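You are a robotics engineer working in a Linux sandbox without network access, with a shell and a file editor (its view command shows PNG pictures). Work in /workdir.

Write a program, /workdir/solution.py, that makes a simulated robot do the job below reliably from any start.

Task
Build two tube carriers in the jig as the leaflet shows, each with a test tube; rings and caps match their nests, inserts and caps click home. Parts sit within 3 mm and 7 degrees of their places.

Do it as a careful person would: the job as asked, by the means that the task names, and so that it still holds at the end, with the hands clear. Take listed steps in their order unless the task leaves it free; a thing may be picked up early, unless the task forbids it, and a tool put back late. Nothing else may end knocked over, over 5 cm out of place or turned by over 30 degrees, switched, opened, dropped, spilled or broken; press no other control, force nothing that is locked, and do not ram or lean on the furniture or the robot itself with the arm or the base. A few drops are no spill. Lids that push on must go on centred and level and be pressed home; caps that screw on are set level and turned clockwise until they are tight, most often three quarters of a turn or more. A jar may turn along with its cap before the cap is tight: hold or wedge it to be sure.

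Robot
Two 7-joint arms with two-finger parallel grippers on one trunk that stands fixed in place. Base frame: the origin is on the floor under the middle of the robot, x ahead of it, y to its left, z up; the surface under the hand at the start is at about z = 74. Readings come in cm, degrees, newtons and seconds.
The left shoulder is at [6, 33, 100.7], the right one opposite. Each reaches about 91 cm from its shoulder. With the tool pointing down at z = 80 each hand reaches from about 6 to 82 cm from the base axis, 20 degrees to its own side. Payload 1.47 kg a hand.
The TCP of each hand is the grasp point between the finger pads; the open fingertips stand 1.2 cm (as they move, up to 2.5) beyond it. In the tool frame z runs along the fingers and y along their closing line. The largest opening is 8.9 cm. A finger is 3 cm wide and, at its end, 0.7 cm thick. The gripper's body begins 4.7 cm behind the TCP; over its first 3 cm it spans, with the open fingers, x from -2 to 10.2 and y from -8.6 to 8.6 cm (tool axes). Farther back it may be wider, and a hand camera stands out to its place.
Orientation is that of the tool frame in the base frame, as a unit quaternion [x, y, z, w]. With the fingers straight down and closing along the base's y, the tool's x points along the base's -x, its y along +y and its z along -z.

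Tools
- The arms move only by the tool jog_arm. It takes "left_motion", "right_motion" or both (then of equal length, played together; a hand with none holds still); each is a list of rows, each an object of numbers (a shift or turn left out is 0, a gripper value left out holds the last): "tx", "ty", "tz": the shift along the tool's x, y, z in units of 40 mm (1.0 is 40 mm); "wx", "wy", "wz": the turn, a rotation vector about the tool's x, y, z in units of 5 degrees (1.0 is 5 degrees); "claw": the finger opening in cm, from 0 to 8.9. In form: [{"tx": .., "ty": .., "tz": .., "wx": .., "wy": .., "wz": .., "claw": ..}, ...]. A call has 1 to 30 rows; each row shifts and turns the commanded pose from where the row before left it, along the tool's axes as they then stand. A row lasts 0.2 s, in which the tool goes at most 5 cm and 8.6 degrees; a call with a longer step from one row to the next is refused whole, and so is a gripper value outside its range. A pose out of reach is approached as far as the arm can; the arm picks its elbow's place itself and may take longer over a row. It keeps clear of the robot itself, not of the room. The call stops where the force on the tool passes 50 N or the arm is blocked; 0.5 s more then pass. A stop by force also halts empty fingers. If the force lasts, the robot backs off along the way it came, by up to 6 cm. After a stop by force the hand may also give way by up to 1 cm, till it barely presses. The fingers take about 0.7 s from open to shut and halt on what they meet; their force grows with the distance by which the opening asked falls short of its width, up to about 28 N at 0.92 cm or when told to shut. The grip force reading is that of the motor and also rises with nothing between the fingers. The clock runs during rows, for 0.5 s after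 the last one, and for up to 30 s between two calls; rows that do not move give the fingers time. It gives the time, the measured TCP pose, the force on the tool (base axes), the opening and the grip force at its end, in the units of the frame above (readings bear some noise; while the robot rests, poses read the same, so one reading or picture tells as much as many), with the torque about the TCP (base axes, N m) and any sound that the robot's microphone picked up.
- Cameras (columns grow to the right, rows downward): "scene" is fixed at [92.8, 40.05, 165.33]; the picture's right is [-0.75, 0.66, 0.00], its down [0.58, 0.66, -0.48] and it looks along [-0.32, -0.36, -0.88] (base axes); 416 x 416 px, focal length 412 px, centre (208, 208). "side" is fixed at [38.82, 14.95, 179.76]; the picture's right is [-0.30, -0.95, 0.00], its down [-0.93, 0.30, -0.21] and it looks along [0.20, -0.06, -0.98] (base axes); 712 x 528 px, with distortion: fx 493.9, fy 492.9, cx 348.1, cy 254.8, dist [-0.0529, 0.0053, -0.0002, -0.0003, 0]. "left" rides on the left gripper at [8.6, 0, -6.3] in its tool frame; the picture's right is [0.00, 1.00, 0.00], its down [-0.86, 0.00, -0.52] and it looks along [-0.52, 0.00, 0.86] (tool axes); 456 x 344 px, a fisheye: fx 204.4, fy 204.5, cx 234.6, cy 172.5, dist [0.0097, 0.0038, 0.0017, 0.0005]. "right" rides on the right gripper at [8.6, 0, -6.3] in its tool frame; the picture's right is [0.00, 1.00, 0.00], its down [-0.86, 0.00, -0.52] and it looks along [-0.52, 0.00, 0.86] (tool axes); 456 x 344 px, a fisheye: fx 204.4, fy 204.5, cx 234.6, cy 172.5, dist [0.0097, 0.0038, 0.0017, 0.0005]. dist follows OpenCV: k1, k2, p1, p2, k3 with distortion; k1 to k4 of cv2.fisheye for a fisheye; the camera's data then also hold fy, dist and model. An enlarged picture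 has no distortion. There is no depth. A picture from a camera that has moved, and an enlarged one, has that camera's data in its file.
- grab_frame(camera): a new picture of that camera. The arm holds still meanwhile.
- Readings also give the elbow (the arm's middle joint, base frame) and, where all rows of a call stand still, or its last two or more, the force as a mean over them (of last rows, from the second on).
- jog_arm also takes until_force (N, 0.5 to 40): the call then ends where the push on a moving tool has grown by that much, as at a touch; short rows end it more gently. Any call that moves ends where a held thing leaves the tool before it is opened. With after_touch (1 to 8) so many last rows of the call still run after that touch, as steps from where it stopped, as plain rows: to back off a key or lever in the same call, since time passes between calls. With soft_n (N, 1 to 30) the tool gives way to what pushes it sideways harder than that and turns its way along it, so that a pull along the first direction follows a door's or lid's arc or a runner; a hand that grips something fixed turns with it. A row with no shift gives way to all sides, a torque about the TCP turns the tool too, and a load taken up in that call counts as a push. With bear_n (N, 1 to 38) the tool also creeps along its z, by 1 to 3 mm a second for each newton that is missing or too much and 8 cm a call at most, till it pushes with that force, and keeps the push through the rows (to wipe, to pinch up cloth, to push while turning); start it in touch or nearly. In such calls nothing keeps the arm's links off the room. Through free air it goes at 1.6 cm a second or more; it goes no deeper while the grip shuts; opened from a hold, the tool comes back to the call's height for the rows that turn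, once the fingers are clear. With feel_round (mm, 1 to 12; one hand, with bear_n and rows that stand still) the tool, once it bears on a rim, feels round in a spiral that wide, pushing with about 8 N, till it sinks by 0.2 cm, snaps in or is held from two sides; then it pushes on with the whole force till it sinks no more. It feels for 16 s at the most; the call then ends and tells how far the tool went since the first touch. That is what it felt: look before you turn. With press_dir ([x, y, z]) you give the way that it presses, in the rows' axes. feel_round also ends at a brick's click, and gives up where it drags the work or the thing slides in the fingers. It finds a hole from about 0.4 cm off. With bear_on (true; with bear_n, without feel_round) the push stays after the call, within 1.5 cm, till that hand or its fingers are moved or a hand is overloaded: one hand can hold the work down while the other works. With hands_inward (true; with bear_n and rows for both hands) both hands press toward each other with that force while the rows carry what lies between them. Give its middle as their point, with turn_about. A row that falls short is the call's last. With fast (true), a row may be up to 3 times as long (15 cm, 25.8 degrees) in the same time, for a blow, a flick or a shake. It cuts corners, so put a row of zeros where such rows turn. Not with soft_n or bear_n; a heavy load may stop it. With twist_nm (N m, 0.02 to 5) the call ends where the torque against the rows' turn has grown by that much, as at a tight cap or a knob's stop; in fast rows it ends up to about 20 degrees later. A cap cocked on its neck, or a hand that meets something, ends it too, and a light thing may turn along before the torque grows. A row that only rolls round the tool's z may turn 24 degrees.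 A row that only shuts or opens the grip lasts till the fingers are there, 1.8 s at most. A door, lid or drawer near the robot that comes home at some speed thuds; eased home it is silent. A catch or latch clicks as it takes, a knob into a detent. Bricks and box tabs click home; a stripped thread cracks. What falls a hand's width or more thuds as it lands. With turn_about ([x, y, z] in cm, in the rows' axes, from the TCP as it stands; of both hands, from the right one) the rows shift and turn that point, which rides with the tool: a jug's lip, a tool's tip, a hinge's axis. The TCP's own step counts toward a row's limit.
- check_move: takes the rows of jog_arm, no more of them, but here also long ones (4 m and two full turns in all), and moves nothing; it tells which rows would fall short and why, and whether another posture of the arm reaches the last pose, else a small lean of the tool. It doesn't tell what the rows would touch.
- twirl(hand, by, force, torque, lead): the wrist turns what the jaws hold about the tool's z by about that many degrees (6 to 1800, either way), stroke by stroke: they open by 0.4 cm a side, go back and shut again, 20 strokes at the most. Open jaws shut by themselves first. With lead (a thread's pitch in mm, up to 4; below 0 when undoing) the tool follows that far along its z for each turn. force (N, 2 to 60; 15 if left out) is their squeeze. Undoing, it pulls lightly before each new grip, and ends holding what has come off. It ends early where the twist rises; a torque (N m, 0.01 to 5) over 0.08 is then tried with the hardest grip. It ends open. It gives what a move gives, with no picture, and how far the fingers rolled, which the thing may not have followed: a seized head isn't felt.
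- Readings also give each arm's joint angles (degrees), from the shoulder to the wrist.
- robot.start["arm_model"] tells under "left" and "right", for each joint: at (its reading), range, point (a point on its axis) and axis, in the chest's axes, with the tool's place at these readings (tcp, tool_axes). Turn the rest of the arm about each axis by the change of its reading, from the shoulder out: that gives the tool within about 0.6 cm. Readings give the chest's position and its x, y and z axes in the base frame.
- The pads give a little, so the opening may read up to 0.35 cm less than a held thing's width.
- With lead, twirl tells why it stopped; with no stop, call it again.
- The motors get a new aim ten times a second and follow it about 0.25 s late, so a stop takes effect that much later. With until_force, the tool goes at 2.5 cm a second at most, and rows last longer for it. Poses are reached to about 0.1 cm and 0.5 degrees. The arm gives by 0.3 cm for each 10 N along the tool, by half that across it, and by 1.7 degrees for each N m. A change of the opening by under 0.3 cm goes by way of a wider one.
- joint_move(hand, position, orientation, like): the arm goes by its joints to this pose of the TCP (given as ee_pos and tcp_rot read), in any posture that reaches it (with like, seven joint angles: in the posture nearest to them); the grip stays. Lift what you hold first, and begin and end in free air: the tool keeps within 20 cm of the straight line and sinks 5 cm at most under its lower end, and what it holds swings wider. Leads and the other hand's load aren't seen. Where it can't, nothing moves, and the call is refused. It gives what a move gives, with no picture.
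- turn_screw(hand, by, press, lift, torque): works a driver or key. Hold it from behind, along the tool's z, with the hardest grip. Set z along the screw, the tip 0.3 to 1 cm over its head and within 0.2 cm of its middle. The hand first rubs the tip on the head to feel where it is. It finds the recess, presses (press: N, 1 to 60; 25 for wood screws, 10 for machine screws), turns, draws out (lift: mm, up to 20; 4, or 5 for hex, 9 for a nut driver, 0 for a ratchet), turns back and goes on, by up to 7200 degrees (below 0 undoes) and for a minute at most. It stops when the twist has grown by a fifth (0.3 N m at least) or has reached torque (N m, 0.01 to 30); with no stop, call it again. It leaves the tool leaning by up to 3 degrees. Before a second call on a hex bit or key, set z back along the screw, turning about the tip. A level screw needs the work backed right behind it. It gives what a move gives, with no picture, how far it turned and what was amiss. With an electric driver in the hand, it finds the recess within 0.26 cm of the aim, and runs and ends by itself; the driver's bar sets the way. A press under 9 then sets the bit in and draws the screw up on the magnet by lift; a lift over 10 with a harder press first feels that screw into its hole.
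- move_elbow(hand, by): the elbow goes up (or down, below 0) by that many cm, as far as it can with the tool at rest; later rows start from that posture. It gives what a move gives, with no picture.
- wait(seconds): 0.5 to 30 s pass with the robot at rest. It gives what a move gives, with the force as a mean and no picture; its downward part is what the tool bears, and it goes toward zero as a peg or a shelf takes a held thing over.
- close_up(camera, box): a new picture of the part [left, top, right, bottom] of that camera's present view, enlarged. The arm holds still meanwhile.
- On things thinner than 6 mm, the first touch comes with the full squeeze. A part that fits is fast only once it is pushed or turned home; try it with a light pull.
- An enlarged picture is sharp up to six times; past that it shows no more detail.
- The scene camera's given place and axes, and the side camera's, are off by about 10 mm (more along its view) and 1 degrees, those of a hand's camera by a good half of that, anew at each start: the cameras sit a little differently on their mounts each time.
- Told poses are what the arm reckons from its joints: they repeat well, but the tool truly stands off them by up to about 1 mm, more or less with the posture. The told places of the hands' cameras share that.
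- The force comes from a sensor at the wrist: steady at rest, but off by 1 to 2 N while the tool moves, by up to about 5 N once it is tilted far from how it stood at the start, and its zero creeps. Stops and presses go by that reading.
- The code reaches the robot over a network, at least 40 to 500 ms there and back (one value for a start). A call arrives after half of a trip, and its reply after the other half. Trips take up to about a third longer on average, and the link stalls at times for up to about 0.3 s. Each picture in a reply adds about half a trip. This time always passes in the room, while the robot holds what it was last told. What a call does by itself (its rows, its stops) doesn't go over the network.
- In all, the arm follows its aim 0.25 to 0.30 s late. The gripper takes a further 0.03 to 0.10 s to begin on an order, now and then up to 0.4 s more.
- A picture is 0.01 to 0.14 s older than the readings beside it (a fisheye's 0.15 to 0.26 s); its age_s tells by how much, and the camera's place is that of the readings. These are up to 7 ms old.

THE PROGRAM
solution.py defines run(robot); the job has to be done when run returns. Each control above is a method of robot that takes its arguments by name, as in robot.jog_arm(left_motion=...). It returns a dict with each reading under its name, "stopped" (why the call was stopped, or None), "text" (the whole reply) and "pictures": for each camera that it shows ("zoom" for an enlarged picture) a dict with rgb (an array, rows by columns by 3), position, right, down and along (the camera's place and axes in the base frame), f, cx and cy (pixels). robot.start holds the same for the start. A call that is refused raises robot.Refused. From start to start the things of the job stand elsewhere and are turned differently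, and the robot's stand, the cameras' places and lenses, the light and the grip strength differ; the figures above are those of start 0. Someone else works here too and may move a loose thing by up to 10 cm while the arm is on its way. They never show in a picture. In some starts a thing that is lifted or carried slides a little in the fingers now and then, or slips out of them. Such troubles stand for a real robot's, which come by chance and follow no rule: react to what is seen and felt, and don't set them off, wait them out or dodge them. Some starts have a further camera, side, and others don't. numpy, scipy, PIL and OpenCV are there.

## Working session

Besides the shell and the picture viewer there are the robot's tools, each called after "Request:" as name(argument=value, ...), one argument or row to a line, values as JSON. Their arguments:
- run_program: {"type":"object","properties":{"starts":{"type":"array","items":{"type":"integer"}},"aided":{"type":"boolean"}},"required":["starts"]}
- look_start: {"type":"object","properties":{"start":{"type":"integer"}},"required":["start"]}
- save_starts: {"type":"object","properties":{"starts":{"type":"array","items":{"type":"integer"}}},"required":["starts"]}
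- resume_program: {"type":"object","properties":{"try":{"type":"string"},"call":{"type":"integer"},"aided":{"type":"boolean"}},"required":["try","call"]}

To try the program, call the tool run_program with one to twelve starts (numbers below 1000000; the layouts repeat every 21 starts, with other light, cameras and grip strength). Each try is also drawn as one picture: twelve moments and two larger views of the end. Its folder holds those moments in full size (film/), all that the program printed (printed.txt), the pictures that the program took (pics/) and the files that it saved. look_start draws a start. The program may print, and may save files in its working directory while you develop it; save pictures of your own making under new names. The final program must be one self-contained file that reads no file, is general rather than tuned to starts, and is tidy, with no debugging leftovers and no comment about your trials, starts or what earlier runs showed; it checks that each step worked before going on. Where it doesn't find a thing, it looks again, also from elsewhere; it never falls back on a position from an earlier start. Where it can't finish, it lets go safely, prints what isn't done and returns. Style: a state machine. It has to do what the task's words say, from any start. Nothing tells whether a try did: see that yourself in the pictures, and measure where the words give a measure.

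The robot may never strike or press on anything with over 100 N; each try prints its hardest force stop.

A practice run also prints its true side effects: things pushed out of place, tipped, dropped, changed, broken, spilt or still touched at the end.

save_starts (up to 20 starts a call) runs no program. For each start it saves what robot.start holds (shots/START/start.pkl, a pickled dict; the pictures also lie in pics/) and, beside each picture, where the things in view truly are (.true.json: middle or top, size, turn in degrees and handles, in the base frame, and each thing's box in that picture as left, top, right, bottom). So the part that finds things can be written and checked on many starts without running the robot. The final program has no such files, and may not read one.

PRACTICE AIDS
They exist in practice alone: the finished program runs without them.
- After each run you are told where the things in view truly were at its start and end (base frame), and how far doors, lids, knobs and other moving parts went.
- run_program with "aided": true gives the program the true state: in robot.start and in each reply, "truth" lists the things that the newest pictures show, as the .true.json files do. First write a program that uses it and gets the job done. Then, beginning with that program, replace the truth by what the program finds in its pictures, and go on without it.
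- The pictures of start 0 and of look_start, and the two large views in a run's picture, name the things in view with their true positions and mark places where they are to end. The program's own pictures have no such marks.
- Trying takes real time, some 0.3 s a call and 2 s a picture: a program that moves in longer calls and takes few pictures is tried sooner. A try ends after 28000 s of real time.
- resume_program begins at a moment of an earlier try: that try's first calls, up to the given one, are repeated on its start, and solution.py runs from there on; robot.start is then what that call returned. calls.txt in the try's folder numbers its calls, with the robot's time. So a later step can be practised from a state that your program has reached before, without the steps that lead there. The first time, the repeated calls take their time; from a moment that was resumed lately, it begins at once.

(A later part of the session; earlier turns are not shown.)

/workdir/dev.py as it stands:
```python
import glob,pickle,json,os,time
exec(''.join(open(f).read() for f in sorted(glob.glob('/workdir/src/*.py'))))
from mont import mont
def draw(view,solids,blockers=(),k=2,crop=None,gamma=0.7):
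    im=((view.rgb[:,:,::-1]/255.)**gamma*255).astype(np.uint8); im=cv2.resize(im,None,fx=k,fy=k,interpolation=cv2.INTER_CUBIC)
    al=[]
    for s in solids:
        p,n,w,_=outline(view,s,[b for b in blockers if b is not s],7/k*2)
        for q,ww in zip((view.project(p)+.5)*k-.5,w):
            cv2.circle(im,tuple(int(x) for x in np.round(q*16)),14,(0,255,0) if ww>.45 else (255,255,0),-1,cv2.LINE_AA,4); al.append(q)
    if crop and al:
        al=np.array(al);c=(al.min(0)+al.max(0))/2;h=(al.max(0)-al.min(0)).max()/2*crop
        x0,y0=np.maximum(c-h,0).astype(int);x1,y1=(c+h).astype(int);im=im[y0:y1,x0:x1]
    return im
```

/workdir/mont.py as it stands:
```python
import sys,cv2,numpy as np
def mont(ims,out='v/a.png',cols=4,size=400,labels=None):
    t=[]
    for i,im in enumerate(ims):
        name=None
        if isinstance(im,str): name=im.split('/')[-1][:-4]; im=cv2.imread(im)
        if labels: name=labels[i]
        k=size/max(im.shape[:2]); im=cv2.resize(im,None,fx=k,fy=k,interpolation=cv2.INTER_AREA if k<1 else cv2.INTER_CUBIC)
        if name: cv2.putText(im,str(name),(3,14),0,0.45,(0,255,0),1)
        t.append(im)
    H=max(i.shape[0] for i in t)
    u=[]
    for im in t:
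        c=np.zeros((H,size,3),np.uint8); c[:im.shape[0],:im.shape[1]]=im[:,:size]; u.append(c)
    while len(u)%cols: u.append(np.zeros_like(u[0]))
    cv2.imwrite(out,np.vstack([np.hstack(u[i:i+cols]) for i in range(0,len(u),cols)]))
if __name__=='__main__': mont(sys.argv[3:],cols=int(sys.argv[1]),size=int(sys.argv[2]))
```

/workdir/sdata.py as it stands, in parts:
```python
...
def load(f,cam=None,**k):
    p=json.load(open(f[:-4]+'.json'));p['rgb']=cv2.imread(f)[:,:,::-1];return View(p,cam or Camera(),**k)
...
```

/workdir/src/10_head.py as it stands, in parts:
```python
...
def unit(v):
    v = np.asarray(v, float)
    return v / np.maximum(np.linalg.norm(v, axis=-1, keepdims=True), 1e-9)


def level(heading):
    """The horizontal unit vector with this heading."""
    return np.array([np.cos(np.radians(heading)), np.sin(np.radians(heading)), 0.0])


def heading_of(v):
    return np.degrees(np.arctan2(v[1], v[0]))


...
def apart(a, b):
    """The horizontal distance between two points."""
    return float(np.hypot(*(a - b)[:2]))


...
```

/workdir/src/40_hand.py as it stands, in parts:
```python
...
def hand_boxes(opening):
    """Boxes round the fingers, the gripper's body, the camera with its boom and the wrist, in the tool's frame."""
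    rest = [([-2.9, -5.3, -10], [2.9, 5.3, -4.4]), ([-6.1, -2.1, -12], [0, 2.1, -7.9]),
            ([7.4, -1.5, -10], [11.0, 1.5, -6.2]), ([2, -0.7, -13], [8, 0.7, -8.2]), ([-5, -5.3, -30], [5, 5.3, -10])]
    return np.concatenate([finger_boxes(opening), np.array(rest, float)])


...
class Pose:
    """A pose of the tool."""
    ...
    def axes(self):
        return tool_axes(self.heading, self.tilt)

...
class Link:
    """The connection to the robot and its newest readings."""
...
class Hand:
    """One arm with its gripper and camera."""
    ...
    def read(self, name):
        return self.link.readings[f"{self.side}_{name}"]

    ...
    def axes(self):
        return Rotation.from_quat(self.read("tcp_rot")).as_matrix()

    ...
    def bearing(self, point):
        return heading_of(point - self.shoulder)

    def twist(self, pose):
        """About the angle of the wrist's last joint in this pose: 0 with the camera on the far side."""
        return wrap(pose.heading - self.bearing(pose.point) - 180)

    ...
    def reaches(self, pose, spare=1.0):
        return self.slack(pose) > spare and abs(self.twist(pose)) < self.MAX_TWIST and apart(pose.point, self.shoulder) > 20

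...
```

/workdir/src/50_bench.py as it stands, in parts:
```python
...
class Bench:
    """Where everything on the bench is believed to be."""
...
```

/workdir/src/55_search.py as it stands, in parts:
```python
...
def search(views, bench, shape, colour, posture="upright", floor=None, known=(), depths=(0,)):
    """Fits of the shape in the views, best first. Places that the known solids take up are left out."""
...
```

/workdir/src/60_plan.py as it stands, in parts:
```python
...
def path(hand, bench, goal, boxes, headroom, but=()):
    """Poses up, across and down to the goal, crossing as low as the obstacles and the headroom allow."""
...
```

```bash
cd /workdir && cat > iksim.py <<'E'
from dev import *
S=pickle.load(open('shots/13/start.pkl','rb'))
class FakeRobot: start=S
class Arm:
    def __init__(s,side):
        m=S['arm_model'][side];s.at=np.array(m['at']);s.P=np.array(m['point'])+S['chest position'];s.A=np.array(m['axis']);s.tcp=np.array(m['tcp'])+S['chest position'];s.R=np.array(m['tool_axes']).T
        s.side=side
    def fk(s,q):
        R=np.eye(3);t=np.zeros(3);P=[];A=[]
        for p,a,d in zip(s.P,s.A,np.radians(q-s.at)):
            P.append(R@p+t);A.append(R@a);r=Rotation.from_rotvec(unit(a)*d).as_matrix();t=t+R@(p-r@p);R=R@r
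        return R@s.tcp+t,R@s.R,np.array(P),np.array(A)
    def follow(s,q,poses,W=np.ones(7)):
        q=np.array(q,float);out=[]
        for g in poses:
            for _ in range(12):
                p,R,P,A=s.fk(q);e=np.concatenate([g.point-p,Rotation.from_matrix(g.axes@R.T).as_rotvec()*30])
                n=np.linalg.norm(e)
                if n<.02:break
                e*=min(1,1.5/n)
                J=np.vstack([np.cross(A,p-P).T,A.T*30])*W
                q=q+np.degrees(W*(J.T@np.linalg.solve(J@J.T+.5*np.eye(6),e)))
            out.append(q.copy())
        return np.array(out)
link=Link(FakeRobot);H={s:Hand(link,s) for s in('left','right')};AR={s:Arm(s) for s in H}
def setq(h,q):
    p,R,P,A=AR[h.side].fk(np.array(q,float));link.readings=dict(link.readings)
    link.readings.update({h.side+'_ee_pos':p,h.side+'_tcp_rot':Rotation.from_matrix(R).as_quat(),h.side+'_joint angles':list(q),h.side+'_elbow':P[3]})
def at(h,x,y,z,tw=0,tilt=0):
    p=np.array([x,y*h.sign,z],float);return Pose(p,h.bearing(p)+180+tw*h.sign,tilt)
def go(h,g,head=9):
    Q=AR[h.side].follow(h.read('joint angles'),path(h,Bench(),g,hand_boxes(4),head));setq(h,Q[-1]);return Q
def show(h): print(h.side,np.round(h.read('joint angles')).astype(int).tolist(),np.round(h.read('elbow')).tolist())
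if __name__=='__main__':
    for h in H.values():
        go(h,at(h,30,43,100,0,-10));show(h)
        setq(h,[-22,-55,0,156,-1,69,1]);go(h,at(h,42.5,10,86));show(h)
    h=H['left']
    for tw in(70,-70):
        setq(h,[12,29,23,87,-12,66,7]);go(h,at(h,58,3,92,tw));show(h)
E
python3 iksim.py
```

```text
left [-12, -55, -8, 156, -8, 70, 7] [-15.0, 29.0, 122.0]
left [4, 2, 29, 134, -1, 44, 1] [11.0, 30.0, 130.0]
right [4, -58, -19, 155, -19, 73, 19] [-16.0, -36.0, 120.0]
right [4, 2, 29, 134, -1, 44, 1] [11.0, -30.0, 130.0]
left [21, 28, 12, 88, -6, 65, 74] [23.0, 26.0, 124.0]
left [3, 32, 35, 87, -19, 67, -59] [25.0, 29.0, 123.0]
```

```bash
cd /workdir && cat > t.py <<'E'
from iksim import *
h=H['left'];rng=np.random.default_rng(0);res=[]
def off(h):
    e=np.array(h.read('elbow'))-h.shoulder;w=h.point-h.wrist_back*h.axes[:,2]-h.shoulder
    return e@level(heading_of(w)+90)
for i in range(160):
    setq(h,[-22,-55,0,156,-1,69,1])
    while 1:
        g=at(h,rng.uniform(33,80),rng.uniform(-10,55),80,rng.uniform(-140,140),rng.choice([0,0,0,-16,16,-40,30]))
        p=at(h,rng.uniform(45,70),rng.uniform(-18,15),82,rng.uniform(-60,60),g.tilt)
        if h.reaches(g) and h.reaches(p):break
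    Q1=go(h,g);o=off(h);Q2=go(h,p,2)
    Q=np.vstack([Q1,Q2]);m=abs(Q).max(0)
    res.append((m[0],m[2],m[4],m[6],Q1[-1][2],o,Q2[-1][2],off(h),apart(g.point,h.shoulder),h.twist(g),g.tilt))
res=np.array(res);np.set_printoptions(suppress=True,linewidth=200)
print(np.percentile(abs(res),[50,90,99],axis=0).round())
print(res[np.argsort(-res[:,:2].max(1))[:10]].round())
E
time python3 t.py
```

```text
[[ 30.  30.  28.  83.  21.   3.  27.   5.  55.  74.  16.]
 [110. 120.  62. 134. 103.  11. 119.  13.  67. 122.  40.]
 [198. 175. 138. 150. 131.  19. 175.  17.  73. 139.  40.]]
[[ 197.  236.   40.   87.  128.  -10.  236.   15.   69.   76.  -40.]
 [ 201.  119.   78.  104. -104.   14. -119.   10.   44.  -50.  -40.]
 [ 198.  142.   97.  112. -104.   18. -141.    4.   35.  -98.  -40.]
 [ 171.  178.   65.   33.  162.   -3.  178.    2.   60.    5.  -40.]
 [ 135.  172.   56.   70.  132.  -11.  172.    1.   65.   47.  -40.]
 [ 134.  163.   33.  110.  103.  -19.  163.   -2.   34.   96.  -40.]
 [ 127.  163.   34.  115.  103.  -23.  163.   -4.   35.  137.  -40.]
 [ 150.  150.  105.   60.  120.   -9.  150.   -4.   40.   13.  -40.]
 [ 128.  143.   55.   77.  128.  -11.  143.   -5.   59.   32.  -40.]
 [ 129.  139.   95.  115.  129.  -12.  139.   -4.   54.  111.  -40.]]
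real	0m23.848s
user	0m23.878s
sys	0m0.074s
```

```bash
cd /workdir && cat > t.py <<'E'
from iksim import *
import sys
h=H['left'];A=AR['left'];np.set_printoptions(suppress=True,linewidth=200)
for park in [(30,43,100,0,-10),(44,46,100,0,0)]:
    rng=np.random.default_rng(0);res=[]
    P=at(h,*park);W=np.ones(7);W[2]=0
    posts={r:A.follow([-h.bearing(P.point)-r,0,r,110,0,60,0],[P]*12,W)[-1] for r in range(-60,61,15)}
    print(np.array(list(posts.values())).round()[::2].tolist())
    for i in range(70):
        while 1:
            g=at(h,rng.uniform(33,88),rng.uniform(-10,55),80,rng.uniform(-140,140),rng.choice([0,0,-16,16,-40,-40,30,-60]))
            p=at(h,rng.uniform(45,70),rng.uniform(-18,15),82,rng.uniform(-60,60),g.tilt)
            if h.reaches(g) and h.reaches(p):break
        setq(h,posts[0]);r1=path(h,Bench(),g,hand_boxes(4),9);go(h,g);r2=path(h,Bench(),p,hand_boxes(4),2)
        pk={r:abs(A.follow(q,(r1+r2)[::2]+r2[-1:])).max(0) for r,q in posts.items() if r%30==0 or r==-15 or r==-45}
        best=min(pk,key=lambda r:pk[r][[0,2,4]].max())
        res.append((*pk[0][[0,2,4]],best,*pk[best][[0,2,4,6]],apart(g.point,h.shoulder),h.twist(g),g.tilt))
    res=np.array(res)
    print(np.percentile(abs(res),[50,90,99],axis=0).round())
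    print(res[np.argsort(-res[:,4:7].max(1))[:5]].round())
E
time python3 t.py
```

```text
[[66.0, -108.0, -60.0, 150.0, -72.0, 118.0, 71.0], [22.0, -65.0, -30.0, 153.0, -32.0, 80.0, 32.0], [-23.0, -55.0, 0.0, 156.0, 0.0, 69.0, -0.0], [-67.0, -65.0, 30.0, 154.0, 32.0, 80.0, -32.0], [-86.0, -63.0, 60.0, 154.0, 51.0, 76.0, -51.0]]
[[ 39.  43.  33.  15.  38.  31.  31.  87.  55.  74.  16.]
 [138. 134.  98.  30. 110. 113. 122. 130.  70. 124.  60.]
 [201. 195. 166.  39. 170. 126. 184. 150.  74. 139.  60.]]
[[ 209.  113.   39.  -30.  181.  115.  206.   96.   29. -136.  -60.]
 [ 193.  109.   35.  -30.  165.  114.  174.   63.   40.  -66.  -60.]
 [  80.   80.  149.    0.   80.   80.  149.  130.   47.  -50.  -40.]
 [ 146.  128.   60.    0.  146.  128.   60.   62.   71.   22.  -60.]
 [ 159.  120.   61.  -30.  118.  100.  131.   87.   33. -121.  -40.]]
[[54.0, -34.0, -60.0, 125.0, -30.0, 76.0, 25.0], [14.0, -17.0, -30.0, 126.0, -9.0, 69.0, 8.0], [-19.0, -14.0, 0.0, 126.0, -0.0, 68.0, -0.0], [-52.0, -17.0, 30.0, 126.0, 9.0, 69.0, -8.0], [-92.0, -34.0, 60.0, 125.0, 30.0, 76.0, -25.0]]
[[ 25.  29.  30.  15.  33.  29.  26.  88.  55.  74.  16.]
 [ 96. 113. 148.  60.  82.  80.  94. 137.  70. 124.  60.]
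 [180. 146. 259.  60. 168. 118. 180. 157.  74. 139.  60.]]
[[  75.   61.  295.  -60.  176.  114.  196.  100.   29. -136.  -60.]
 [ 193.  113.   61.  -60.  164.  115.  172.   65.   40.  -66.  -60.]
 [  83.   55.  198.  -15.   79.   44.  172.  132.   47.  -50.  -40.]
 [ 175.  142.   38.   30.   52.   29.  133.  146.   44.  -17.  -40.]
 [  56.   47.  159.  -60.  118.  102.  127.   90.   33. -121.  -40.]]
real	1m7.918s
user	1m7.792s
sys	0m0.115s
```

```bash
cd /workdir && cat truth.py; python3 -c "
import json,glob
f=glob.glob('shots/3/**/*scene.true.json',recursive=True)[0]
t=json.load(open(f));print(type(t));print(json.dumps(t if isinstance(t,list) else t)[:900])"; python3 mont.py 4 400 runs/013_start6/o00[2356]* runs/013_start13/o00[23]* runs/013_start3/o041* runs/013_start3/o042*
```

```text
import json,glob,pickle,numpy as np
def truth(s):
    th={}
    for f in sorted(glob.glob(f'/workdir/shots/{s%21}/pics/*.true.json')):
        for t in json.load(open(f))['things']:
            th[(t['name'],tuple(t['centre']))]=t
    return [th[k] for k in sorted(th)]
<class 'dict'>
{"time_s": 0.0, "things": [{"name": "carrier jig", "centre": [57.5, 2.0, 75.0], "size": [16.0, 8.0, 2.1], "yaw": -90.0, "tilt": 0, "foot_top_z": [74.0, 76.1], "box": [135, 156, 173, 209]}, {"name": "carrier foot", "centre": [63.9, 24.2, 75.3], "size": [3.8, 3.8, 1.8], "yaw": -151.0, "tilt": 0, "foot_top_z": [74.4, 76.2], "box": [108, 246, 124, 262]}, {"name": "ballast ring", "centre": [65.3, 50.6, 74.4], "size": [2.5, 2.5, 0.8], "yaw": -63.0, "tilt": 0, "foot_top_z": [74.0, 74.8], "box": [83, 357, 96, 370]}, {"name": "carrier body", "centre": [44.1, 29.5, 75.8], "size": [3.3, 3.3, 3.6], "yaw": -48.0, "tilt": 0, "foot_top_z": [74.0, 77.6], "box": [192, 266, 207, 286]}, {"name": "marker ring", "centre":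 [47.0, -6.7, 74.5], "size": [3.8, 3.8, 1.1], "yaw": -20.0, "tilt": 0, "foot_top_z": [74.0, 75.1], "box": [191, 152, 205, 166]}, {"name": "empty test tube", "centre": [44.1, 6.0, 77.8], "siz
```

View /workdir/v/a.png

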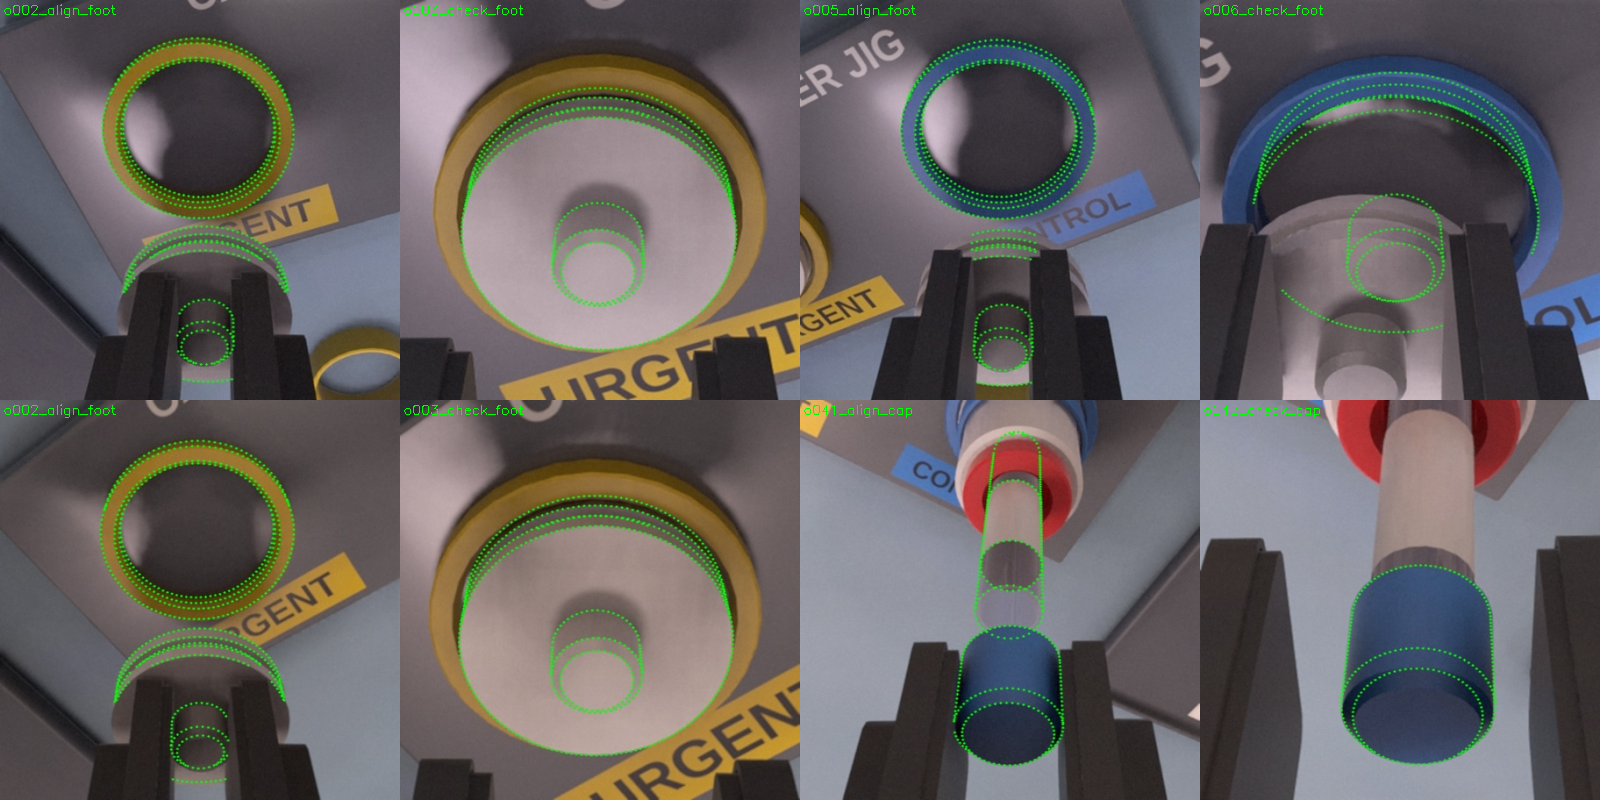

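```bash
cd /workdir && for s in 3 9; do echo; grep -v '   search' runs/013_start$s/log.txt | python3 -c "
import sys,re
k=a=t=''
for l in sys.stdin:
    if l.startswith('CHOOSE>INSPECT'): k=' '.join(l.split()[5:]).split(' cost')[0]+' '+re.search(r'put tw \S+ tilt \S+',l).group(0);t=''
    if l.startswith('ALIGN'): a=l[l.index(' q'):].strip()
    if 'until_force\': 7' in l or 'feel_round' in l: t+=re.search(r'rel (\S+)',l).group(1)
    if l.startswith('CHECK'): print(k[:50],'|',re.sub(r' v\S+','',a),'|',t,'|',re.sub(r' v\S+','',l[l.index(' q'):].strip()))
" | head -8; done; grep -h age_s runs/013_start6/pics/*zoom.json | sed 's/.*age_s//' | sort | sed -n '1p;$p'; sed -n 60,66p runs/013_start6/calls.txt
```

```text
white foot yellow left put tw 0 tilt -0 | q0.69 d[0.01,0.05,0.03] a1.0 | q0.83 d[-0.1,0.15,0.0] a0.0 | [-0.09,0.16,0.22] | q0.81 d[-0.22,0.24,0.2] a5.0
white foot blue left put tw 0 tilt -0 | q0.60 d[0.01,0.14,0.0] a0.9 | q0.75 d[-0.04,0.28,0.02] a0.1 | [-0.05,0.31,0.29][0.17,0.24,0.0] | q0.86 d[0.03,0.19,0.07] a0.2
steel ballast ring yellow left put tw -0 tilt -0 | q0.82 d[0.01,0.07,0.0] a0.5 | q0.81 d[-0.1,0.17,0.02] a0.1 | [-0.15,0.14,-0.0] | q0.83 d[-0.12,0.17,-0.01] a0.1
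steel ballast ring blue left put tw 0 tilt -0 | q0.81 d[0.03,0.09,-0.0] a0.2 | q0.78 d[0.06,0.21,0.02] a0.1 | [0.03,0.21,0.01] | q0.83 d[0.0,0.17,0.01] a0.2
white body yellow left put tw 0 tilt 0 | q0.73 d[-0.01,0.08,0.06] a0.3 | q0.65 d[-0.12,0.18,0.0] a0.0 | [-0.2,0.25,0.09] | q0.89 d[-0.22,0.25,0.09] a0.2
white body blue left put tw -0 tilt 0 | q0.75 d[-0.0,0.04,0.04] a0.2 | q0.65 d[0.0,0.18,0.0] a0.0 | [-0.05,0.17,0.06] | q0.89 d[-0.07,0.23,0.13] a0.2
yellow marker ring yellow left put tw -0 tilt -0 | q0.75 d[0.07,0.14,0.0] a0.5 | q0.62 d[-0.16,0.32,0.03] a0.1 | [-0.23,0.3,0.07] | q0.81 d[-0.26,0.27,0.13] a0.1
blue marker ring blue right put tw 0 tilt 0 | q0.74 d[0.06,-0.06,0.0] a0.7 | q0.72 d[0.06,0.08,-0.01] a0.2 | [-0.06,0.1,-0.01] | q0.80 d[-0.04,0.11,-0.04] a0.7

white foot yellow left put tw -0 tilt -0 | q0.61 d[0.01,0.11,0.02] a1.5 | q0.77 d[-0.02,0.22,0.02] a0.1 | [-0.03,0.2,-0.06] | q0.83 d[-0.07,0.18,0.07] a0.2
white foot blue right put tw -0 tilt -0 | q0.71 d[0.01,-0.04,0.04] a0.4 | q0.79 d[0.06,0.02,-0.01] a0.1 | [0.06,0.03,-0.06] | q0.87 d[-0.06,-0.05,0.11] a0.1
steel ballast ring yellow left put tw 0 tilt -0 | q0.79 d[-0.01,0.11,-0.01] a0.3 | q0.78 d[-0.05,0.21,0.03] a0.1 | [-0.12,0.25,0.04] | q0.81 d[-0.1,0.21,-0.01] a0.8
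steel ballast ring blue right put tw 0 tilt 0 | q0.88 d[0.04,-0.09,0.0] a0.2 | q0.74 d[0.05,0.01,0.03] a0.1 | [0.01,-0.11,0.02] | q0.82 d[-0.05,-0.01,0.02] a0.2
white body yellow left put tw 0 tilt -0 | q0.78 d[-0.07,0.08,0.03] a0.3 | q0.60 d[-0.06,0.19,0.0] a0.0 | [-0.19,0.17,0.1] | q0.83 d[-0.07,0.14,-0.04] a0.4
white body blue right put tw 0 tilt 0 | q0.76 d[0.04,-0.04,0.08] a0.3 | q0.63 d[0.03,-0.05,0.0] a0.0 | [-0.04,0.03,0.06] | q0.84 d[-0.02,0.01,0.05] a0.2
yellow marker ring yellow right put tw 0 tilt 0 | q0.77 d[0.02,-0.06,0.0] a0.3 | q0.63 d[0.02,0.06,0.02] a0.1 | [-0.0,0.1,0.02] | q0.85 d[-0.07,0.14,0.04] a0.3
blue marker ring blue right put tw 0 tilt -0 | q0.77 d[-0.08,-0.08,-0.0] a0.3 | q0.58 d[-0.04,0.05,0.02] a0.1 | [-0.09,0.08,-0.0] | q0.83 d[-0.18,0.13,0.13] a0.3
": 0.196}
": 0.234}
60 223.5 s close_up
61 236.8 s jog_arm
62 240.3 s jog_arm
63 240.4 s close_up
64 252.2 s jog_arm
65 255.2 s jog_arm
66 255.3 s close_up
```

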